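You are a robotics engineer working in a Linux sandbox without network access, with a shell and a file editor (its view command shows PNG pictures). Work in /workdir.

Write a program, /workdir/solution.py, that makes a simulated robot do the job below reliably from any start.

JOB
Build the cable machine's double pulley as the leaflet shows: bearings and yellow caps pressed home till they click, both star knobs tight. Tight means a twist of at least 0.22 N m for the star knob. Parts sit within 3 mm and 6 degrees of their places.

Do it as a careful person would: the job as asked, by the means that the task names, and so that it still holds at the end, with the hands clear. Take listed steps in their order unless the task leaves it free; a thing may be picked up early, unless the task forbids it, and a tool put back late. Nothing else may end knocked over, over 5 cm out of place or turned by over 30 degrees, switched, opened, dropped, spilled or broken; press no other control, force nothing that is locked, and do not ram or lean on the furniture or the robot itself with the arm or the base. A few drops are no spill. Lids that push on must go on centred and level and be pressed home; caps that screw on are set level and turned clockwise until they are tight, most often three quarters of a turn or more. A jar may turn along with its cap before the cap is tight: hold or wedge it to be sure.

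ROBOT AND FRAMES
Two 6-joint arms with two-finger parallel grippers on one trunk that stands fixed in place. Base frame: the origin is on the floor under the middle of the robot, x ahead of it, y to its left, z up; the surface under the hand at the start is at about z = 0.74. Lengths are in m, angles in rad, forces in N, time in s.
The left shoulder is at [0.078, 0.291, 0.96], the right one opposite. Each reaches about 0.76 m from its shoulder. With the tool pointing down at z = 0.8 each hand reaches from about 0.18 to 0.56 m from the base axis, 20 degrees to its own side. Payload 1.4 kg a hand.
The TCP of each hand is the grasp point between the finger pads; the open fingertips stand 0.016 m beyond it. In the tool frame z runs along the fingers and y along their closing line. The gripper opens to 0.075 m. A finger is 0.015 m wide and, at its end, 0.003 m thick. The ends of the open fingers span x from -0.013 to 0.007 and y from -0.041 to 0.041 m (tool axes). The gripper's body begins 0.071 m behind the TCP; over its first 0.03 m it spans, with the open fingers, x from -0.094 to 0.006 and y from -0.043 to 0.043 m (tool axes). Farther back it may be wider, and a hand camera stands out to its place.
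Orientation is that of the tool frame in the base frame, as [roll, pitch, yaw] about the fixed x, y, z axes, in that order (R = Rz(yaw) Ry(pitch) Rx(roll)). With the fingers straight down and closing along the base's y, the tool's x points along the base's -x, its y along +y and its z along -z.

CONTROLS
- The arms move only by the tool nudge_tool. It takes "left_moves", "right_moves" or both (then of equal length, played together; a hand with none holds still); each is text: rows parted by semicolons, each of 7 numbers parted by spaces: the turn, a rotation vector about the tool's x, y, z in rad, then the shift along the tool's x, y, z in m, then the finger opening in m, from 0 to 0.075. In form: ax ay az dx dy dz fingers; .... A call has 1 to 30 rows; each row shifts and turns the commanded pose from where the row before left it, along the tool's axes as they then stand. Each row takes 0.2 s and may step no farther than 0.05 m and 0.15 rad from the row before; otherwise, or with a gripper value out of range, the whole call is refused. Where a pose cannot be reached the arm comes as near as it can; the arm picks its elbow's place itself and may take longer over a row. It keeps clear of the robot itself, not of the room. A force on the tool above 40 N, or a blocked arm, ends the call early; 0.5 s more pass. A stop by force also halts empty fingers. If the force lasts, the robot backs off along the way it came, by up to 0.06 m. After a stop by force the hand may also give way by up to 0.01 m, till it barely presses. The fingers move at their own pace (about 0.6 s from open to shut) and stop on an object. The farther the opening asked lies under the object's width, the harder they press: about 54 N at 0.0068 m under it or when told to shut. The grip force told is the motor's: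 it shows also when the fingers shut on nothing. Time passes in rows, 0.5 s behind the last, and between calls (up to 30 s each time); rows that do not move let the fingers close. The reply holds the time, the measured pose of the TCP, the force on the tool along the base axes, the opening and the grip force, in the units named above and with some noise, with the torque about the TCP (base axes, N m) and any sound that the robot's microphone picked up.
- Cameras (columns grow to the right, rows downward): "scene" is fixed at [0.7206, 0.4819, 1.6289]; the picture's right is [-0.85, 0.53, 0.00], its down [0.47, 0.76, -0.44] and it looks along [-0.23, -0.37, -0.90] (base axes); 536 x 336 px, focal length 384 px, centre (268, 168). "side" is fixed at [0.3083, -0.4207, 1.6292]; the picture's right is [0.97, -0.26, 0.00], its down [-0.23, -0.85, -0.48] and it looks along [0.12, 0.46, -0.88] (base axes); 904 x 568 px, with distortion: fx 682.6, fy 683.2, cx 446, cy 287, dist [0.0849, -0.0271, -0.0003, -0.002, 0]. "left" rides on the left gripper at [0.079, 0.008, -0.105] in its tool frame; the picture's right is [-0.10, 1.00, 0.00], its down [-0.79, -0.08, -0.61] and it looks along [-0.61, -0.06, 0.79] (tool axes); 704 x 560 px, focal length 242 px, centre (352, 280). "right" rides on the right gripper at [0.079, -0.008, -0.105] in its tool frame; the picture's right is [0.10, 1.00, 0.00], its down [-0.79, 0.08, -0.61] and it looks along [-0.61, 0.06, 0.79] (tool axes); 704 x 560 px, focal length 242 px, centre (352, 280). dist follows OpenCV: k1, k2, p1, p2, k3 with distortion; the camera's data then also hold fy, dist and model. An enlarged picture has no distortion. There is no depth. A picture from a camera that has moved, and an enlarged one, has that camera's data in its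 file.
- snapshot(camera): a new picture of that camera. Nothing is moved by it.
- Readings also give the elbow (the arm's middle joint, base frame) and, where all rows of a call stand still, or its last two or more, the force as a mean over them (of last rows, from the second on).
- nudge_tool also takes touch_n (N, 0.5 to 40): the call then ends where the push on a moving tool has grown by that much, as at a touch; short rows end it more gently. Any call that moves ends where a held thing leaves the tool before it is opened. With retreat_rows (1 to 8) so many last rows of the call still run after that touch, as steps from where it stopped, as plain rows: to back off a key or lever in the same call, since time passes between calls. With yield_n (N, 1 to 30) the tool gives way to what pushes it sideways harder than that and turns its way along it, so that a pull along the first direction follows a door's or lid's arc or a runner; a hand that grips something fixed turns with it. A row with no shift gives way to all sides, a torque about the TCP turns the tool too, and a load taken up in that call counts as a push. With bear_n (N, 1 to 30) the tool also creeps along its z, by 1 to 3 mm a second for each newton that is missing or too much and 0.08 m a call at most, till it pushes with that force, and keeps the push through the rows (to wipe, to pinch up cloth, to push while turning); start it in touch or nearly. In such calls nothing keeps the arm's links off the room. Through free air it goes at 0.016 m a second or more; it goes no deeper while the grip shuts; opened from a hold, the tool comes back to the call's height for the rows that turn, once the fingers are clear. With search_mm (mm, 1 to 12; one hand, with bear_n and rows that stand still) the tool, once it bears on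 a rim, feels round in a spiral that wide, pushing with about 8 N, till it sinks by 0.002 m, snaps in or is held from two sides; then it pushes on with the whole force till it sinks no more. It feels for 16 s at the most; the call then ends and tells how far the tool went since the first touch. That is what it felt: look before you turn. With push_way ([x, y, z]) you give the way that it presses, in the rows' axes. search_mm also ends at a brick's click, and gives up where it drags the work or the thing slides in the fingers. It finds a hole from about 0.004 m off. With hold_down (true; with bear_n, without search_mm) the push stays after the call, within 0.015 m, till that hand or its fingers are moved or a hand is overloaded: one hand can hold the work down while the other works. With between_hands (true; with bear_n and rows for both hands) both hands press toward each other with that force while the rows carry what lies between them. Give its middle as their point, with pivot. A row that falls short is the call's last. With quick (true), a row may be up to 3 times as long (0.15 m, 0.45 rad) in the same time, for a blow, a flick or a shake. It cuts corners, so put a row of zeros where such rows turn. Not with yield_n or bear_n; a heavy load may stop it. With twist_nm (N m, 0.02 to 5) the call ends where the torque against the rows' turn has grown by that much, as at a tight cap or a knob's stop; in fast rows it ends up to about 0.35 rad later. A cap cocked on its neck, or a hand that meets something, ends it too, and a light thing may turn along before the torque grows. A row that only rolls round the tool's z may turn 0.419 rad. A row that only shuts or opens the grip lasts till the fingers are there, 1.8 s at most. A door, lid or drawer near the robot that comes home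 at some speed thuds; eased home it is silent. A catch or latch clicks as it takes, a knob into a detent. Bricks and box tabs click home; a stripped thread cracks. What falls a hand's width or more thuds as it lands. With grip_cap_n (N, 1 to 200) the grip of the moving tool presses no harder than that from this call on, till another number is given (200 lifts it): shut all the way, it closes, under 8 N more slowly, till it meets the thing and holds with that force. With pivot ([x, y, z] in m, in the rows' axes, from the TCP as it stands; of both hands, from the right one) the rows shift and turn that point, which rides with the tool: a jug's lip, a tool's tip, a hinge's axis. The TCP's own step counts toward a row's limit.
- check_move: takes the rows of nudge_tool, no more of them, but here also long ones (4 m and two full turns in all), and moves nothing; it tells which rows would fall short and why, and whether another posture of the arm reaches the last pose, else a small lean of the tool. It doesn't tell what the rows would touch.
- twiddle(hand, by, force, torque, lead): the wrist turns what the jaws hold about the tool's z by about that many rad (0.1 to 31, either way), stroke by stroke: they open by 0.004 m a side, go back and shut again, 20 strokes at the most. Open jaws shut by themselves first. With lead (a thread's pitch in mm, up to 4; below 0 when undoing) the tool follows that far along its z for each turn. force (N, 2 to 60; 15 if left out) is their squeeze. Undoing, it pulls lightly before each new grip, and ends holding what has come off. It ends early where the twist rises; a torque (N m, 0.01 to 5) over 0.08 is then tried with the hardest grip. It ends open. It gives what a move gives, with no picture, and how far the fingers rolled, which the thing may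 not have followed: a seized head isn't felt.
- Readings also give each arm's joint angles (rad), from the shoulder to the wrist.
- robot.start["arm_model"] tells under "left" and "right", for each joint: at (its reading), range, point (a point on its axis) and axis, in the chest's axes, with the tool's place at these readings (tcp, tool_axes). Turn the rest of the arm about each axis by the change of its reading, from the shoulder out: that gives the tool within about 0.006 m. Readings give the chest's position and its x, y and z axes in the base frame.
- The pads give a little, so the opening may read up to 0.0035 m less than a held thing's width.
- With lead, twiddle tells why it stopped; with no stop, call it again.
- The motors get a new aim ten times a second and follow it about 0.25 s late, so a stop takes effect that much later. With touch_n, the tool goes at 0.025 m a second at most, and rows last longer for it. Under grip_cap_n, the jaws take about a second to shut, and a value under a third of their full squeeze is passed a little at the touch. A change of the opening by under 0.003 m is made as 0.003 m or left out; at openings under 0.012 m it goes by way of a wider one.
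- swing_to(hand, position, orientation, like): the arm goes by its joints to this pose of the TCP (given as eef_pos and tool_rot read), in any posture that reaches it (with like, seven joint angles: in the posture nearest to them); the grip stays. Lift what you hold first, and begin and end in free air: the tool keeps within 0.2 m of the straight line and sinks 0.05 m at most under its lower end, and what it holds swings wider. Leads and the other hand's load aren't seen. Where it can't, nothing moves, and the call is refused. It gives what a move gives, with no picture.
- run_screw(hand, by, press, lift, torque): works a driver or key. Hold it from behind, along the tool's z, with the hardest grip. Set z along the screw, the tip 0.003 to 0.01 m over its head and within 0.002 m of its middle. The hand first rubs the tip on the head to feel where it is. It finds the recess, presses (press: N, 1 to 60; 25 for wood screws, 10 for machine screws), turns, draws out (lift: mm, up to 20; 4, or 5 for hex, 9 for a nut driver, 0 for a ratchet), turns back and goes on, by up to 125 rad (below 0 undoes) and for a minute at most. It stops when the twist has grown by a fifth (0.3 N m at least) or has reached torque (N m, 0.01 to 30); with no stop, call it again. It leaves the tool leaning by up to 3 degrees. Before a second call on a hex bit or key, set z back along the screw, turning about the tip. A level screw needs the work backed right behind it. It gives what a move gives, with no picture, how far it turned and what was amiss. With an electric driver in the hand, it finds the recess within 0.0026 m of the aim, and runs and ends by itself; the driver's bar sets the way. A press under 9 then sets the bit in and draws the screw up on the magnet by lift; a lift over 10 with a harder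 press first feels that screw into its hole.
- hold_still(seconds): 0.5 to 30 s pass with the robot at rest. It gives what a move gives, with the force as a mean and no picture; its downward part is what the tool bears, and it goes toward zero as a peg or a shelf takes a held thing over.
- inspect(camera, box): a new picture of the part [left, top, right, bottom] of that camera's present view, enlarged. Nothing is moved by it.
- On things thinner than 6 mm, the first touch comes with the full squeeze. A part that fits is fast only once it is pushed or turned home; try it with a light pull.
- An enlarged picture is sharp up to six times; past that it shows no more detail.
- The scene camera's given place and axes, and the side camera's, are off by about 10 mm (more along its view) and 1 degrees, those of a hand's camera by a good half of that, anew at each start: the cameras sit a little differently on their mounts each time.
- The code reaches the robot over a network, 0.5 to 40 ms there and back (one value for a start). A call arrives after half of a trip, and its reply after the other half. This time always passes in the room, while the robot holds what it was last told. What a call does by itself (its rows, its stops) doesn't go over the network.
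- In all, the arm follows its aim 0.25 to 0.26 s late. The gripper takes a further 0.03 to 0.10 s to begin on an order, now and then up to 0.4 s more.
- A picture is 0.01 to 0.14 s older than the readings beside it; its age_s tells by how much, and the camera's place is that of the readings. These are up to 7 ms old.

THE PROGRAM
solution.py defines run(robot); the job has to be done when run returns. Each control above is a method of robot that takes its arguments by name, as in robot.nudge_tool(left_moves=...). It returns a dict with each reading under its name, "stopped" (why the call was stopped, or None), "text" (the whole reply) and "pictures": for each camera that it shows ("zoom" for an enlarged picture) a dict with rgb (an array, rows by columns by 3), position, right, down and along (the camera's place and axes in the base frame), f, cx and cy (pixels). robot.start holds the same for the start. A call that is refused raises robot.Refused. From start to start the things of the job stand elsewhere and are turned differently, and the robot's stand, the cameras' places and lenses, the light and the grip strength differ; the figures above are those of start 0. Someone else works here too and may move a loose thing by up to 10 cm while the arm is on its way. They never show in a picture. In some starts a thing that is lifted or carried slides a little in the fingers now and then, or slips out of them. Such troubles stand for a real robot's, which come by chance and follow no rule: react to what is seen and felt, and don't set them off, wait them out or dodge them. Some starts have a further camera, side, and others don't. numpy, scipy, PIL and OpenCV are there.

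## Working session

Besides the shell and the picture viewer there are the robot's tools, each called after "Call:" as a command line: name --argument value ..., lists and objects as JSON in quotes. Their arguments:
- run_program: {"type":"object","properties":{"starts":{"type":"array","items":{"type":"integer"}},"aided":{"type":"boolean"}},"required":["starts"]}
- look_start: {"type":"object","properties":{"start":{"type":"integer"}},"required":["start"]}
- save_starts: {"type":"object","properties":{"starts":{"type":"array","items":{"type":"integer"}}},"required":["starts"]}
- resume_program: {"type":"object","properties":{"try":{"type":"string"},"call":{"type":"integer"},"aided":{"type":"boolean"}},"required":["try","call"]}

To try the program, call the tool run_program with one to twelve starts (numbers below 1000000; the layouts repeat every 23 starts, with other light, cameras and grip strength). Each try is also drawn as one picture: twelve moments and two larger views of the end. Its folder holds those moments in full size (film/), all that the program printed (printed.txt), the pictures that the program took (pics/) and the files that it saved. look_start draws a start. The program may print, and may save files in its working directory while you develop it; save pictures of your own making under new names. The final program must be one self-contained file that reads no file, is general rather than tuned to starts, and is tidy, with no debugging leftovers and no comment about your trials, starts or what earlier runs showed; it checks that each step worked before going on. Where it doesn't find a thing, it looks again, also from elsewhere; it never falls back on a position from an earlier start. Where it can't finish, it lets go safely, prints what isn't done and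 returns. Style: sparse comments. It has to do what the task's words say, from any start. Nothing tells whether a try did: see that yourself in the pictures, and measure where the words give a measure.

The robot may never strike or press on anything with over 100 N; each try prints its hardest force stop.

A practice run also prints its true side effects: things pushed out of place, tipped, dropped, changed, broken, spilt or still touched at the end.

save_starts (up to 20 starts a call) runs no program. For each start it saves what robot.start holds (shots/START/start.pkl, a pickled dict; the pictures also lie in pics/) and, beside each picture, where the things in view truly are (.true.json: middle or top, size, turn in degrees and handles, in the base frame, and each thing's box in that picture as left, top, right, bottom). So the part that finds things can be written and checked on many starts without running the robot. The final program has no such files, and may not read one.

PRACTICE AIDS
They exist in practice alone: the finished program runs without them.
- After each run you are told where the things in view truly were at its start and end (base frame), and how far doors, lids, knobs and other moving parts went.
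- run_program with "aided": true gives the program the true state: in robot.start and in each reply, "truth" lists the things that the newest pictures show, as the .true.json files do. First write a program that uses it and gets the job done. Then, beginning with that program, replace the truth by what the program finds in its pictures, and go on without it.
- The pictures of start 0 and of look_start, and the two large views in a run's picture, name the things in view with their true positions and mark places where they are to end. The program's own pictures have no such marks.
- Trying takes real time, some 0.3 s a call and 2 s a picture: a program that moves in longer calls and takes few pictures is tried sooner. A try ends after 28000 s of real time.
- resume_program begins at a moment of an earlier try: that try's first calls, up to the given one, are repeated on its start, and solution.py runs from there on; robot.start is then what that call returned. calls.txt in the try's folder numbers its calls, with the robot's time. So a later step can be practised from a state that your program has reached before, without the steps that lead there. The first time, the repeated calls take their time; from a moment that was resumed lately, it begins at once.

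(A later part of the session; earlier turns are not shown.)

```bash
cd /workdir; ls runs | tail -14; grep -n "FAILED\|CRASH\|blocked\|   ! [^h]\|thud\|END" runs/028_start212/out.txt | head -60; wc -l dev/p*.py solution.py
```

```text
027_start66
027_start67
028_start207
028_start211
028_start212
028_start213
028_start215
028_start216
028_start217
028_start221
028_start223
028_start225
028_start228
028_start229
83:120/28 FAILED the spacer is not where it was ['mount', 'fetch', 'pick', 'measure', 'see_thing']
214:311/69 FAILED there is no way to move the bearing ['mount', 'fetch', 'bring', 'carry']
244:353/75 FAILED there is no way to move the bearing ['mount', 'fetch', 'bring', 'carry']
278:393/81 FAILED there is no way to move the bearing ['mount', 'fetch', 'bring', 'carry']
310:433/87 FAILED there is no way to move the bearing ['mount', 'fetch', 'bring', 'carry']
343:473/93 FAILED there is no way to move the bearing ['mount', 'fetch', 'bring', 'carry']
378:519/100 FAILED there is no way to move the bearing ['mount', 'fetch', 'bring', 'carry']
411:561/106 FAILED there is no way to move the bearing ['mount', 'fetch', 'bring', 'carry']
441:601/112 FAILED there is no way to move the bearing ['mount', 'fetch', 'bring', 'carry']
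442:601/112 END 5 sim 773 real 936 cpu 143
   185 dev/p1_core.py
   327 dev/p2_vision.py
   277 dev/p3_arm.py
   271 dev/p4_table.py
   960 dev/p5_job.py
    21 dev/plot.py
  2122 solution.py
  4163 total
```

```bash
cd /workdir; sed -n 170,250p runs/028_start212/out.txt | cut -c1-220
```

```text
236/54 post q 0.73 n 19 [-0.0 -0.0 -0.0]
238/55 plate left q 0.91 n 105 [-0.2 -0.1 -0.4 -0.3 0.1 0.0]
244/56 plate left q 0.90 n 106 [-0.0 0.7 0.2 -0.1 -0.0 0.2]
244/56 aligned [0.0 0.0 -0.4] [-0.1 0.2 -1.0 -2.2] [0.2 -1.7 3.1]
245/56 dipped [-0.2 0.5 -2.9]
246/56 felt [-0.7 0.1 -7.7] [-0.1  0.1 -0.2]
247/56 sunk [-0.2 0.3 31.4] [ 0.9  0.3 -0.9]
248/56 sunk [-0.5 -0.7 11.4] [-0.7  0.3 -0.6]
249/56 sunk [-0.1 0.4 0.3] [-1.  -0.4  2.3]
253/57 plate left q 0.77 n 162 [-1.0 0.1 1.3 -0.3 -1.4 0.8]
253/57 mounted sheave q 0.83 n 104 [-0.0 0.2 0.0] [-1.2 -4.5 1000.0]
253/57 CHECKPOINT 4 sim 369 real 434 cpu 45
253/57 PICK bearing left yaw 0 tilt 20 [482.0 291.9 740.0]
256/58 thing bearing q 0.94 n 124 [-0.2 -0.5 0.1 0.1 -0.3 -0.2] [482.1 291.6 739.8]
258/59 thing bearing q 0.73 n 97 [0.2 -2.1 113.9 -4.4 0.2 3.7] [477.7 291.8 743.5]
260/60 thing bearing q 0.83 n 109 [-1.1 -0.8 -153.2 3.3 -0.3 -2.4] [481.0 291.5 741.1]
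262/61 thing bearing q 0.76 n 100 [-0.3 -1.3 5.1 3.2 -0.0 -2.3] [484.2 291.4 738.8]
267/61 short [2.2]
268/61 short [2.0]
268/61 at [-1.9 0.7 2.0]
270/61 grip w 28.8 f 48
272/62 load bearing q 0.74 n 95 [5.8 3.1 -1.7 1.1 -0.3 1.4] w 28.5
272/62 THREAD bearing -0.041 cost 0.45 yaw 0 [6.3 -0.3 20.3] [-347.5 6.4 -937.7]
274/63 plate left q 0.78 n 219 [0.4 0.0 -0.7 -0.1 -1.1 0.1]
275/64 load bearing q 0.98 n 128 [-0.7 -1.5 0.2 0.9 0.1 -1.5] w 28.5
275/64 post q 0.70 n 39 [0.0 -0.1 0.0]
277/65 plate left q 0.80 n 195 [-0.3 -0.4 -1.8 0.2 -0.5 -0.3]
288/66 plate left q 0.79 n 203 [-0.3 -0.9 1.8 -0.2 0.6 0.1]
291/66 aligned [0.0 0.0 -0.4] [-0.2 -0.2 -0.2 -8.3] [0.3 -1.5 2.3]
292/66 dipped [0.3 0.7 -2.7]
293/66 felt [0.7 0.8 -9.0] [0.3 0.8 0.2]
294/66 sunk [0.2 -0.4 8.9] [ 0.7  0.  -0.7]
295/66 sunk [0.9 -0.4 5.9] [-1.5  0.1  7.6]
296/66 sunk [0.4 -0.5 5.9] [0.2 0.8 7. ]
297/66 felt [0.5 -0.3 6.1] [ 0.1 -0.2  5.7]
301/67 plate left q 0.79 n 265 [0.6 1.5 -0.4 -0.4 -0.2 0.0]
301/67 mounted bearing q 0.99 n 104 [-0.0 -0.2 1.5] [0.1 -0.5 1000.0]
303/68 plate left q 0.77 n 246 [-1.6 1.2 4.1 -0.3 1.0 -0.1]
307/68 press 8 [-1.3 0.2 -0.1] [-0.5 -0.1 10.2] False
308/68    ! heard: snap
308/68 press 15 [-2.4 0.0 -1.6] [-1.5  1.2 18. ] True
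311/69 plate left q 0.80 n 266 [1.3 -0.7 -6.0 0.6 -1.6 0.4]
311/69 mounted bearing q 0.97 n 101 [-0.0 -0.6 0.4] [1.6 -2.0 1000.0]
311/69 CHECKPOINT 5 sim 453 real 543 cpu 47
311/69 FAILED there is no way to move the bearing ['mount', 'fetch', 'bring', 'carry']
322/70    slab [515.0 472.2] r 0.63 q 0.40 n 156
322/70    slab [406.8 336.5] r 0.21 q 0.42 n 156
322/70    slab [484.6 316.7] r 0.18 q 0.24 n 96
322/70    slab [361.5 314.7] r 0.18 q 0.15 n 59
325/71 plate left q 0.80 n 323 [0.3 3.0 3.2 -0.0 0.8 -0.2]
325/71    slab [516.2 451.3] r 0.63 q 0.78 n 208
325/71    slab [344.2 290.3] r 0.19 q 0.14 n 38
325/71    slab [404.6 233.3] r 0.18 q 0.13 n 35
325/71    slab [668.0 407.4] r 0.15 q 0.15 n 40
325/71    cand sleeve [458.7 62.6] r 1.20 q 0.68 n 77
325/71    cand sleeve [458.7 62.7] r 0.77 q 0.70 n 79
325/71    cand sleeve [624.0 311.9] r 0.74 q 0.64 n 72
325/71    cand sleeve [655.6 289.9] r 0.70 q 0.64 n 72
325/71    cand cap [617.5 103.0] r 0.71 q 0.55 n 51
325/71    cand cap [585.3 156.7] r 0.70 q 0.47 n 44
325/71    cand cap [584.5 80.1] r 0.69 q 0.57 n 53
325/71    cand star knob [343.3 116.4] r 0.92 q 0.60 n 71
325/71    cand star knob [500.9 363.6] r 0.82 q 0.60 n 75
325/71    cand bearing [217.1 337.2] r 0.50 q 0.69 n 91
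325/71 SURVEY 0 {'spacer': 2, 'cap': 1}
331/72    cand cap [584.6 158.1] r 0.57 q 0.53 n 49
331/72    cand spacer [420.2 729.0] r 0.47 q 0.98 n 96
331/72 SURVEY 1 {'spacer': 1}
337/73    cand spacer [598.9 -293.7] r 0.14 q 0.41 n 33
337/73 SURVEY 2 {'spacer': 1}
345/74 SURVEY 3 {'spacer': 1}
353/75    cand spacer [241.6 701.1] r 0.45 q 0.96 n 94
353/75 SURVEY 4 {}
353/75 CHECKPOINT 5 sim 502 real 596 cpu 60
353/75 FAILED there is no way to move the bearing ['mount', 'fetch', 'bring', 'carry']
362/76    slab [515.3 471.2] r 0.63 q 0.39 n 150
362/76    slab [406.7 334.2] r 0.21 q 0.40 n 148
362/76    slab [408.6 368.7] r 0.21 q 0.69 n 257
362/76    slab [484.6 317.3] r 0.18 q 0.23 n 93
365/77 plate left q 0.79 n 321 [1.3 3.0 4.0 -0.0 0.1 -0.1]
365/77    slab [516.2 451.2] r 0.63 q 0.78 n 208
```

```bash
cd /workdir/dev; sed -n 1,520p p5_job.py
```

```text
# ---------------------------------------------------------------- the job

WORK_TILTS = np.radians([20, 16, 24, 27])
FAR_TILTS = np.radians([20, 28, 36, 41, 44, 46, 47.5, 49, 51, 54, 57, 10, 0, -10, -20, -30])
LEANS = [np.zeros(6)] + [0.08 * np.r_[np.cos(a), np.sin(a), 0, 0, 0, 0] for a in np.arange(6) * np.pi / 3]
TIGHT, PITCH, LOBE = 0.38, 1.5 * MM, np.pi / 3


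class Job:
    def __init__(self, robot):
        self.robot = robot
        self.calibration = Calibration()
        self.arms = [Arm(robot, side, self.calibration) for side in SIGN]
        self.scene, self.scene_checked = told_pose(robot.start['pictures']['scene']), False
        self.plate, self.last_update = None, {}
        self.table_top = np.zeros((len(Ground.X), len(Ground.Y)), bool)
        self.loose, self.fixtures, self.misses = [], [], []
        # The finished parts and the one that is on its post but not yet home, in the plate's axes.
        self.mounted, self.fresh = [], []
        self.threading, self.clicks = False, 0
        self.setbacks, self.random = Counter(), np.random.default_rng(0)

    def whim(self):
        """A random cost that makes a step be tried in other ways after it has failed."""
        return self.random.uniform(0, min(1.0, 0.4 * self.setbacks[len(self.mounted)]))

    # ------------------------------------------------------------ moving about

    def stack(self):
        """The axle plate and the parts on it."""
        if not self.plate:
            return []
        return [self.plate] + [Thing(part.kind, self.plate.T @ part.T) for part in self.mounted + self.fresh]

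    def covered(self):
        return any(part.kind is COVER for part in self.mounted + self.fresh)

    def obstacles(self, but=None, without=None):
        return np.vstack([thing.points() for thing in self.stack() + self.loose + self.fixtures
                          if thing is not but and thing.kind is not without])

    def safe_height(self, arm):
        """The height of the fingertips at which they and their load pass over everything."""
        top = max([thing.points()[:, 2].max() for thing in self.stack() + self.loose if thing is not arm.load], default=TABLE + 0.06)
        return top + 0.022 + (arm.load.kind.grip_height + 0.005 * arm.load.kind.weight if arm.load else 0.003)

    @staticmethod
    def raised(arm, T, height):
        """T lifted till the fingertips are at a height, and drawn in as far as the arm's reach asks."""
        T = shifted(T, UP * max(0.0, height - apply(T, TIP)[2]))
        inward = rz(bearing_from(arm.side, T[:3, 3])) @ [-0.005, 0, 0]
        for k in range(20):
            if arm.solve(shifted(T, k * inward), 0.01) is not None:
                return shifted(T, k * inward)
        return T

    def lift(self, arm):
        height = self.safe_height(arm)
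        for allowed, extra in ((0.004, 0.0), (0.008, 0.008)):
            if apply(arm.tool(), TIP)[2] < height - allowed:
                arm.follow(arm.straight(self.raised(arm, arm.tool(), height + extra), 0.01), free=False)

    def travel(self, arm, T, opening=None):
        """Up, across and down to T, with the other arm out of the way."""
        for other in self.arms:
            if other is not arm:
                self.park(other)
        self.cross(arm, T, opening)

    def cross(self, arm, T, opening=None):
        self.lift(arm)
        if not arm.load or not arm.aim_known:
            arm.swing(arm.rest(arm.q))
        height = self.safe_height(arm)
        end = self.raised(arm, T, height)
        a, b = arm.q, arm.need(end)
        n = int(2 + max(norm(end[:3, 3] - arm.tool()[:3, 3]) / 0.025, np.abs(b - a).max() / 0.09))
        path = []
        for s in np.linspace(0, 1, n + 1)[1:]:
            q = a + (b - a) * (s - 0.6 * np.sin(2 * np.pi * s) / (2 * np.pi))
            via = self.raised(arm, arm.tool(q), height)
            for _ in range(20):
                if s < 1 and deck_room(via) < 0:
                    via = shifted(via, [0.005, 0, 0])
            lifted = arm.solve(via)
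            path.append(q if lifted is None else lifted)
        if norm(change(T, end)) > 0.001:
            path += [path[-1]] + arm.straight(T, 0.012, end)
        arm.follow(path, opening)

    @staticmethod
    def lookout(arm, azimuth=0.9):
        """A pose high over the table; as a rule, out to the arm's own side."""
        azimuth *= SIGN[arm.side]
        return pose(facing(azimuth, 0.2), SHOULDER[arm.side] + rz(azimuth) @ [0.3, 0, 0.04])

    def parked(self, arm):
        return norm(arm.tool()[:3, 3] - self.lookout(arm)[:3, 3]) < 0.05

    def nearest_arm(self, thing):
        return min(self.arms, key=lambda arm: norm(thing.T[:3, 3] - SHOULDER[arm.side]) - 0.1 * arm.calibrated)

    def park(self, arm):
        if not self.parked(arm):
            self.cross(arm, self.lookout(arm))

    # ------------------------------------------------------------ looking

    @staticmethod
    def view(arm, at, zoom):
        view = arm.look(at, zoom)
        if arm.load:
            view.screens.append((arm.tool() @ arm.in_hand, arm.load.kind.solids))
        return view

    def screen(self):
        """The axle plate with its finished parts, as something that hides other things."""
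        return self.plate.T, assembly(self.mounted)(UP)[1]

    def see_fingers(self, arm):
        for _ in range(3):
            view = arm.look(apply(arm.tool(), [0, 0, 0.004]), 2.2)
            view.T, view.hand = self.calibration.mount(arm.side), None
            shape = finger_shape(arm.width)
            shifts = np.vstack([squares(0.021, 0.0015) + depth * UP for depth in np.arange(-0.03, 0.031, 0.003)]) @ view.T[:3, :3].T
            start = pose(p=shifts[view.search(shape, pose(), shifts, 0.0015).argmax()])
            match = view.fit(shape, start, [0.01] * 3 + [0.006] * 3, [0.004, 0.002, 0.001, 0.0005])
            if match.quality > 0.7:
                return self.calibration.see_fingers(arm.side, view, match)
            arm.follow(arm.straight(shifted(arm.tool(), [0.02, -0.04 * SIGN[arm.side], 0]), 0.02))
        raise Failed(f'the {arm.side} fingers are not seen')

    def see_plate(self, arm, at=None, zoom=2.2, doubt=0.0):
        """Measures the axle plate as this arm sees it now."""
        view = self.view(arm, apply(self.plate.T, [0, 0, 0.02]) if at is None else at, zoom)
        shape, step = assembly(self.mounted, self.fresh), 0.002 + 0.02 * doubt
        shifts = np.vstack([squares(0.02 + doubt, step) + 0.012 * k * UP for k in range(-int(45 * doubt), int(45 * doubt) + 1)])

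        def fit(T, reaches):
            sigma = [0.006 + doubt] * 2 + [0.1] + [0.02] * 2 + [0.004 + 0.2 * doubt]
            return view.fit(shape, T, sigma, reaches, on_table(*T[:2, 3], heading(T)), 0.5 * MM if self.covered() else 0.2 * MM)

        match = fit(self.plate.T, [0.003, 0.0015, 0.0006])
        leans = LEANS if doubt > 0.03 else LEANS[:1]
        for guess in leans + [np.r_[0, 0, 0.05 * k * way, 0, 0, 0] for k in range(1, 7) for way in (-1, 1)]:
            if match.quality < (0.63 if guess[2] else 0.7):
                T = changed(on_table(*self.plate.T[:2, 3], heading(self.plate.T)), guess)
                T = shifted(T, shifts[view.search(shape, T, shifts, step).argmax()])
                others = [fit(changed(T, lean), [0.008, 0.005, 0.003, 0.0015, 0.0006]) for lean in leans]
                match = max(match, *others, key=Match.merit)
        moved = change(match.T, self.plate.T)
        if norm(moved[3:]) > 0.001:
            match = fit(match.T, [0.001, 0.0006])
        log('plate', arm.side, 'q %.2f n %d' % (match.quality, match.count), f1(change(match.T, self.plate.T)))
        surprise = norm(moved[3:]) > 0.008 + doubt or abs(moved[2]) > 0.05 + doubt
        sure = match.quality > (0.65 if arm.calibrated else 0.57)
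        credible = arm.calibrated and match.quality > (0.6 if surprise else 0.38 if self.covered() else 0.45)
        if not (sure or credible) or match.count < 30:
            raise Unseen('the axle plate is not seen')
        self.plate.T = match.T
        moved = change(match.T, self.calibration.plate())
        if norm(moved[3:5]) > 0.004 + doubt or abs(moved[2]) > 0.025 + doubt:
            self.calibration.plate_moved(match.T, 0.03, 0.1)
        if sure and arm.weight < 2 and np.abs(arm.q - self.last_update.get(arm.side, 9)).max() > 0.06:
            self.last_update[arm.side] = arm.q
            self.calibration.see_plate(arm.side, arm.q, view, match)
            correction = self.calibration.camera(arm.side, arm.q) @ inv(view.T)
            self.plate.T, view.T = correction @ match.T, correction @ view.T
            view.screens, view.hand = [(correction @ T, solids) for T, solids in view.screens], (arm.tool(), arm.width)
        return view

    def calibrate(self, arm):
        """Looks at the axle plate: the first time from several postures, and at the fingers too."""
        doubt, seen, looks = 0.05, 0, 1 if arm.calibrated else 4
        for reach, z, swing, tilt in ((0.3, 0.97, 0, 0.3), (0.42, 0.89, -0.7, 0.25), (0.4, 0.89, 0.7, 0.1), (0.46, 0.87, 0, 0.35),
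                                      (0.36, 0.93, 0.35, 0.5), (0.48, 0.92, -0.35, 0.55), (0.33, 0.92, -0.3, 0.1)):
            way = self.plate.T[:3, 3] - SHOULDER[arm.side]
            azimuth, reach = np.arctan2(way[1], way[0]), min(reach, max(0.3, norm(way[:2]) - 0.02))
            beside = norm(way[:2]) - reach
            swing *= np.clip(1.3 - 3 * beside, 0.3, 1)
            T = pose(facing(azimuth + swing, tilt + np.clip(beside - 0.1, 0, 0.3)), [*(SHOULDER[arm.side] + rz(azimuth) @ [reach, 0, 0])[:2], z])
            if arm.solve(T, 0.03) is None or deck_room(T) < 0.003:
                continue
            self.travel(arm, T, OPEN)
            if not (arm.calibrated or seen):
                self.see_fingers(arm)
            distance = norm(self.plate.T[:3, 3] - self.calibration.camera(arm.side, arm.q)[:3, 3])
            try:
                self.see_plate(arm, None, np.clip(8 * distance, 1.5, 4), doubt)
            except Unseen:
                continue
            doubt, seen = 0.02, seen + 1
            if seen == looks:
                break
        if seen < looks / 2:
            raise Unseen(f'the {arm.side} camera does not find the axle plate')
        arm.calibrated = True

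    def see_thing(self, arm, thing, radius, zoom):
        """Measures a loose part near where it is believed to be."""
        kind = thing.kind
        view = self.view(arm, apply(thing.T, [0, 0, kind.height / 2]), zoom)
        view.screens.append(self.screen())
        step, sigma = 0.002 if kind.radius > 0.02 else 0.001, [0.04] * 2 + RESTING[2:] if kind is COVER else RESTING
        match = locate(view, kind.shape, kind.poses(thing.T), squares(radius, step), step, sigma)
        if match.quality < 0.8:
            across = squares(0.012, step) @ view.T[:3, :3].T
            match = max(match, locate(view, kind.shape, kind.poses(thing.T), across, step, sigma), key=Match.merit)
        for rise in (-0.007, 0.007, -0.014, 0.014) if kind is COVER else (-0.005, 0.005, -0.01):
            if match.quality < 0.75:
                T = pose(thing.T[:3, :3], view.along_ray(thing.T[:3, 3], thing.T[2, 3] - TABLE + rise))
                other = locate(view, kind.shape, kind.poses(T), squares(radius + abs(rise), step), step, sigma)
                match = max(match, other, key=Match.merit)
        if match.quality < 0.55:
            leaning = view.fit(kind.shape, match.T, [0.2, 0.2] + RESTING[2:], [0.003, 0.0015, 0.0006, 0.0004])
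            match = max(match, leaning, key=Match.merit)
        log('thing', kind.name, 'q %.2f n %d' % (match.quality, match.count), f1(change(match.T, thing.T)), f1(match.T[:3, 3]))
        if match.quality < 0.55:
            if not thing.confirmed:
                self.misses.append(thing)
            raise Unseen(f'the {kind.name} is not where it was')
        thing.confirmed = True
        thing.T = match.T if kind in (COVER, KNOB) else match.T @ pose(rz(heading(thing.T) - heading(match.T)))

    def look_closely(self, thing):
        arm, place = self.nearest_arm(thing), thing.T[:3, 3]
        if not arm.calibrated:
            self.calibrate(arm)
        self.travel(arm, self.raised(arm, gripping(place, bearing_from(arm.side, place), 0.7), TABLE + 0.09), OPEN)
        self.see_thing(arm, thing, 0.03, 1.6 if thing.kind is COVER else 3)

    def see_load(self, arm, doubt=0.0):
        """Measures how the part lies in the fingers, in which it may have slid or pivoted."""
        kind, tool = arm.load.kind, arm.tool()
        if not arm.holds():
            raise Failed(f'the {kind.name} has left the fingers')
        T = tool @ arm.in_hand
        view = arm.look(apply(T, [0, 0, kind.height / 2]), np.clip(0.11 / (kind.radius + 0.3 * kind.height + 0.006), 1.5, 6))
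        sigma = [0.03, 0.03, 0.1, 0.003, 0.003, 0.003]
        match = view.fit(kind.shape, T, sigma, [0.002, 0.001, 0.0005, 0.0003])
        pads, shifts = tool @ pose(p=[0, 0, 0.012]), squares(0.008, 0.001)[:, [0, 2, 1]] @ tool[:3, :3].T
        for pivot in (0, 0.15, -0.15, 0.3, -0.3):
            if match.quality < 0.65:
                other = locate(view, kind.shape, kind.poses(pads @ pose(ry(pivot)) @ inv(pads) @ T), shifts, 0.001, sigma)
                if other.merit() > match.merit() * (1.15 if pivot else 1):
                    match = other
        log('load', kind.name, 'q %.2f n %d' % (match.quality, match.count), f1(change(inv(tool) @ match.T, arm.in_hand)), 'w %.1f' % (arm.width * 1e3))
        if match.quality < 0.5:
            raise Failed(f'the {kind.name} is not seen in the hand')
        # A picture tells little about depth, so the part is taken to move along the line of sight only as it moves across it.
        before, after = (apply(at, [0, 0, kind.height / 2]) for at in (T, match.T))
        sight = (before - view.T[:3, 3]) / norm(before - view.T[:3, 3])
        along = (after - before) @ sight
        allowed = doubt + 2 * max(0.0, norm(after - before - along * sight) - 0.45 * MM)
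        arm.in_hand = inv(tool) @ shifted(match.T, sight * (np.clip(along, -allowed, allowed) - along))

    def see_post(self, view, x):
        """The top of a post in the plate's axes."""
        view.screens.append((self.plate.T, self.screen()[1][len(PLATE.solids):]))
        match = view.fit(post_shape(x), self.plate.T, [1e-4] * 3 + [5e-4, 5e-4, 1e-4], [0.001, 0.0005])
        offset = apply(inv(self.plate.T), match.T[:3, 3]) * [1, 1, 0] * (match.quality > 0.6 and match.count > 25)
        log('post', 'q %.2f n %d' % (match.quality, match.count), f1(offset))
        return offset + [x, 0, AXLE_TOP if x in AXLES else POST_TOP]

    def see_mounted(self, arm, kind, x, seat):
        """How far above its seat the part on a post is, or None where it is not there."""
        expected = self.fresh or self.missing()[kind]
        self.fresh = self.fresh or [Thing(kind, pose(p=(x, 0, seat)))]
        T = self.plate.T @ self.fresh[0].T
        distance = norm(T[:3, 3] - self.calibration.camera(arm.side, arm.q)[:3, 3])
        view = self.see_plate(arm, apply(self.plate.T, [x, 0, 0.035]), 1.5 if kind is COVER else np.clip(13 * distance, 1.5, 2.4))
        view.screens.append(self.screen())
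        T = self.plate.T @ pose(self.fresh[0].T[:3, :3], (x, 0, seat))

        def search(highest):
            shifts = np.arange(-0.001, highest, 0.001)[:, None, None] * UP + squares(0.001, 0.001)
            return locate(view, kind.shape, kind.poses(T), shifts.reshape(-1, 3), 0.001, [0.02, 0.02, 0.3, 0.003, 0.003, 0.005])

        match = max(search(AXLE_TOP - seat), search(0.0025), key=lambda match: match.quality)
        place, eye = apply(inv(self.plate.T), [match.T[:3, 3], view.T[:3, 3]]) - [x, 0, seat]
        ray = (place - eye) / norm(place - eye)
        place -= ray * (place[:2] @ ray[:2]) / (ray[:2] @ ray[:2] + 0.03)
        log('mounted', kind.name, 'q %.2f n %d' % (match.quality, match.count), f1(place), f1(match.T[:3, 2]))
        if match.quality < (0.29 if expected else 0.42) or norm(place[:2]) > 0.0025 or place[2] < -0.003:
            self.fresh = []
            return None
        self.fresh = [Thing(kind, pose(rz(heading(inv(self.plate.T) @ match.T) * (kind is KNOB)), (x, 0, seat + place[2])))]
        return place[2]

    def height_on_post(self, arm, kind, x, seat):
        proud = self.see_mounted(arm, kind, x, seat)
        if proud is None:
            raise Failed(f'the {kind.name} is not on its post')
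        return proud

    # ------------------------------------------------------------ finding the parts

    def hand_views(self):
        """The hand cameras' views from high up, the most promising first."""
        middle = np.mean([thing.T[:3, 3] for thing in self.stack()[:1] + self.loose] or [[0.5, 0, TABLE]], axis=0)
        lookouts = [(arm, self.lookout(arm, azimuth)) for arm in self.arms for azimuth in (-0.6, 0.1, 0.8, 1.5)]
        lookouts.sort(key=lambda lookout: norm(apply(lookout[1], [-0.15, 0, 0.2]) - middle))
        for arm, T in lookouts[:5]:
            if self.plate and not arm.calibrated:
                with suppress(Unseen):
                    self.calibrate(arm)
            self.travel(arm, T, OPEN)
            view = panorama(self.robot, arm.side, self.calibration.camera(arm.side, arm.q), 2)
            view.hand = arm.tool(), arm.width
            yield view

    def find_plate(self, view):
        """Looks closely at each place where the axle plate may be; gives the match that has proved right."""
        known = self.plate
        matches = Ground(view).slabs(assembly(self.mounted, self.fresh), 0, COVER_SEAT if self.covered() else PLATE_TOP,
                                     self.fixtures, heading(known.T) if known else 0)
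        if not self.covered():
            matches = [match for match in matches
                       if view.fit(cover_shape, match.T, ROUGH, [0.003, 0.001, 0.0005]).quality < match.quality + 0.08]
        matches.sort(key=lambda match: (norm(match.T[:3, 3] - known.T[:3, 3]) if known else 0) - match.quality)
        for match in matches + ([Match(known.T)] if known else []):
            self.plate = Thing(PLATE, view.level(match.T))
            self.calibration.plate_moved(self.plate.T, 0.03, 0.1)
            with suppress(Unseen):
                self.calibrate(self.nearest_arm(self.plate))
                return match
        self.plate = known
        return None

    def grounds(self):
        """Finds the axle plate, then yields views of the table; the scene camera's comes last unless the plate has set it right."""
        for arm in self.arms:
            self.park(arm)
        scene = panorama(self.robot, 'scene', self.scene, 3)
        match = self.find_plate(scene)
        if not match and not any(self.find_plate(view) for view in self.hand_views()):
            raise Failed('the axle plate is not found')
        if match and match.quality > 0.55 and not self.scene_checked:
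            self.scene = scene.T = self.calibration.plate() @ inv(match.T) @ scene.T
            log('scene', f1(change(self.calibration.plate(), match.T)))
            self.scene_checked = True
            self.table_top |= Ground(View(self.robot.start['pictures']['scene'], self.scene)).top
        if self.scene_checked:
            yield Ground(scene)
        yield from map(Ground, self.hand_views())
        if not self.scene_checked:
            yield Ground(scene)

    def find_cover(self, ground):
        """Finds the cover, which lies on its blocks or, away from them, on the table."""
        matches = ground.slabs(cover_shape, BLOCKS.height, BLOCKS.height + COVER.height, self.stack())
        if matches:
            T = ground.view.level(max(matches, key=lambda match: match.quality).T, BLOCKS.height)
            propped = all(norm((thing.T - T)[:2, 3]) < 0.045 for thing in self.fixtures if thing.kind is BLOCKS)
            self.loose.append(Thing(COVER, T if propped else ground.view.level(T), propped))
            self.fixtures = self.fixtures or ground.leaflet(self.loose[-1])

    def missing(self):
        """How many parts of each kind are neither on their posts nor found on the table."""
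        return Counter(kind for kind, _, _ in STEPS[len(self.mounted + self.fresh):]) - Counter(thing.kind for thing in self.loose)

    def find_small_things(self, ground, least_quality):
        leaflet = [thing for thing in self.fixtures if thing.kind is LEAFLET]
        self.loose += ground.small_things(self.missing(), self.stack() + self.loose + leaflet + self.misses, least_quality)

    def survey(self):
        """Finds the axle plate and the parts that are still to be mounted; faint ones count only where no view is better."""
        earlier, self.loose, grounds = self.loose, [], []
        for ground in self.grounds():
            grounds.append(ground)
            if self.missing()[COVER]:
                self.find_cover(ground)
            self.find_small_things(ground, 0.51)
            if ground.view.shows(self.plate.T[:3, 3]):
                self.table_top |= ground.top | ground.taken(self.stack() + self.loose, 7)
            log('SURVEY', len(grounds) - 1, {k.name: n for k, n in self.missing().items()})
            if not self.missing():
                break
        else:
            for ground in grounds:
                self.find_small_things(ground, 0.42)
            log('SURVEY faint', {k.name: n for k, n in self.missing().items()})
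            self.misses = []
        # A thing that has not moved may have been measured from close by.
        for thing in self.loose:
            for old in earlier:
                if old.kind is thing.kind and norm((old.T - thing.T)[:2, 3]) < min(0.02, 1.5 * thing.kind.radius):
                    thing.T[:2, 3] = old.T[:2, 3]

    # ------------------------------------------------------------ picking up and putting down

    def grasps(self, arm, thing, tilts, for_mounting=False):
        """Ways to grip a thing, as (cost, grasp), the best first."""
        kind, obstacles = thing.kind, self.obstacles(thing, BLOCKS if thing.kind is COVER else None)
        yaws = np.radians(np.arange(0, 360, {KNOB: 60, COVER: 180 if for_mounting else 90}.get(kind, 15)))
        if kind is PLATE:
            obstacles = np.vstack([obstacles, apply(thing.T, kind.points[norm(kind.points[:, :2]) > 0.01])])
        options = [Grasp(arm, thing, yaw, tilt) for tilt in tilts for yaw in yaws]
        costs = [grasp.cost(obstacles, least_bend=0.75 * for_mounting) + grasp.by_holes + self.whim() for grasp in options]
        return [(costs[i], options[i]) for i in np.argsort(costs) if np.isfinite(costs[i])]

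    def pick(self, grasp):
        arm, thing, kind = grasp.arm, grasp.thing, grasp.thing.kind
        log('PICK', kind.name, arm.side, 'yaw %.0f tilt %.0f' % (np.degrees(wrap(grasp.yaw + heading(thing.T))), np.degrees(grasp.tilt)), f1(thing.T[:3, 3]))

        def measure(radius, zoom):
            if kind is PLATE:
                self.see_plate(arm)
            else:
                self.see_thing(arm, thing, radius, zoom)

        def well_above():
            return self.raised(arm, grasp.tool(grasp.over + 0.025), TABLE + 0.07)

        def approach():
            arm.follow(arm.straight(self.raised(arm, grasp.tool(grasp.over), 0)))

        if not arm.calibrated:
            self.calibrate(arm)
        zoom = np.clip(0.075 / (kind.radius + 0.3 * kind.height + 0.006), 1.4, 5)
        self.travel(arm, well_above(), grasp.gape)
        measure(0.03, min(zoom, 3.0))
        for _ in range(3):
            before = thing.T
            approach()
            try:
                measure(0.004, zoom)
            except Unseen:
                # Another part may hide it from the low camera.
                arm.follow(arm.straight(well_above()))
                measure(0.004, zoom)
                approach()
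            if norm((thing.T - before)[:3, 3]) < 0.004:
                break
        if grasp.by_holes:
            self.grip_by_holes(grasp)
        else:
            self.straddle(grasp)
            self.grip(grasp)
        if kind is not PLATE:
            self.loose.remove(thing)
        if kind is COVER and not any(other.kind is BLOCKS for other in self.fixtures):
            self.fixtures.append(Thing(BLOCKS, on_table(*thing.T[:2, 3], heading(thing.T))))

    @staticmethod
    def descend(grasp):
        for extra in (0.002, 0.005):
            if grasp.short() > 1.2 * MM:
                grasp.arm.dip(grasp.short() + extra * (grasp.height < 1.5 * MM))
                log('short', f1(grasp.short()))

    def straddle(self, grasp):
        """Lowers the open fingers from just over a thing round it."""
        arm = grasp.arm
        arm.trim(self.raised(arm, grasp.tool(grasp.over), 0), TIP, 0, 1.5 * MM * arm.coarseness(), 4 * MM)
        arm.follow(arm.straight(arm.tool(arm.poised(grasp.tool(), 0.004)), 0.006))
        arm.trim(grasp.tool(), TIP, 0.004, 0.8 * MM * arm.coarseness(), 1.8 * MM)
        self.descend(grasp)

    def grip_by_holes(self, grasp):
        """Grips the cover by its axle holes, which leave the fingertips little room."""
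        arm = grasp.arm
        for _ in range(4):
            arm.follow(arm.straight(arm.tool(arm.poised(grasp.tool(), 0.01)), 0.006), free=False)
            for _ in range(3):
                with suppress(Unseen):
                    self.see_thing(arm, grasp.thing, 0.006, 1.4)
                before = arm.q
                arm.trim(grasp.tool(), TIP, 0.008, 0.5 * MM * arm.coarseness() ** 0.5, 1.8 * MM)
                if abs(arm.q[0] - before[0]) < 0.002 and norm((arm.tool() - arm.tool(before))[:3, 3]) < 0.004:
                    break
            self.descend(grasp)
            if grasp.short() > 1.2 * MM:
                arm.feel(0.008, 0.014)
            with suppress(Failed):
                return self.grip(grasp)
        raise Failed('the fingertips do not find the holes of the cover')

    @staticmethod
    def grip(grasp):
        arm, thing, kind = grasp.arm, grasp.thing, grasp.thing.kind
        log('at', f1(apply(inv(thing.T) @ arm.tool(), TIP)))
        arm.relax()
        arm.set_opening(grasp.width - (0.008 if kind.weight > 2 else 0.006))
        log('grip w %.1f f %.0f' % (arm.width * 1e3, arm.grip))
        if abs(arm.width - grasp.width + 0.001) > 0.0035 or arm.grip < 6:
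            arm.set_opening(grasp.gape)
            raise Failed(f'the {kind.name} is not between the fingers')
        arm.load, arm.in_hand, arm.held_width = thing, inv(arm.tool()) @ thing.T, arm.width
        arm.in_hand[1, 3], arm.weight = 0, kind.weight

    @staticmethod
    def let_go(arm, gap=0.012):
        arm.weight = 0.0
        arm.relax()
        arm.set_opening(min(OPEN, arm.width + gap))
        arm.load = None

    def put_down(self, arm, T):
        """Sets the load on the table at the pose T."""
        thing = arm.load
        log('PUT', thing.kind.name, f1(T[:3, 3]), heading(T))
        goal = T @ inv(arm.in_hand)
        self.travel(arm, shifted(goal, 0.02 * UP))
        arm.follow(arm.straight(shifted(goal, 0.004 * UP), 0.005), free=False)
        arm.dip(apply(arm.tool(), TIP)[2] - apply(goal, TIP)[2] + 0.006)
        T = arm.tool() @ arm.in_hand
        log('down', f1(T[:3, 3]), 'w %.1f' % (arm.width * 1e3))
        thing.T, thing.propped = on_table(*T[:2, 3], heading(T)), False
        self.let_go(arm)
        if thing is not self.plate:
            self.loose.append(thing)
        self.lift(arm)

    def free_places(self, thing, yaws, room):
        """Poses on the table at which the thing would have room on all sides."""
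        others = cKDTree(self.obstacles(thing)[:, :2])
        outline = np.unique(thing.kind.points * [1, 1, 0], axis=0)[::3]
```

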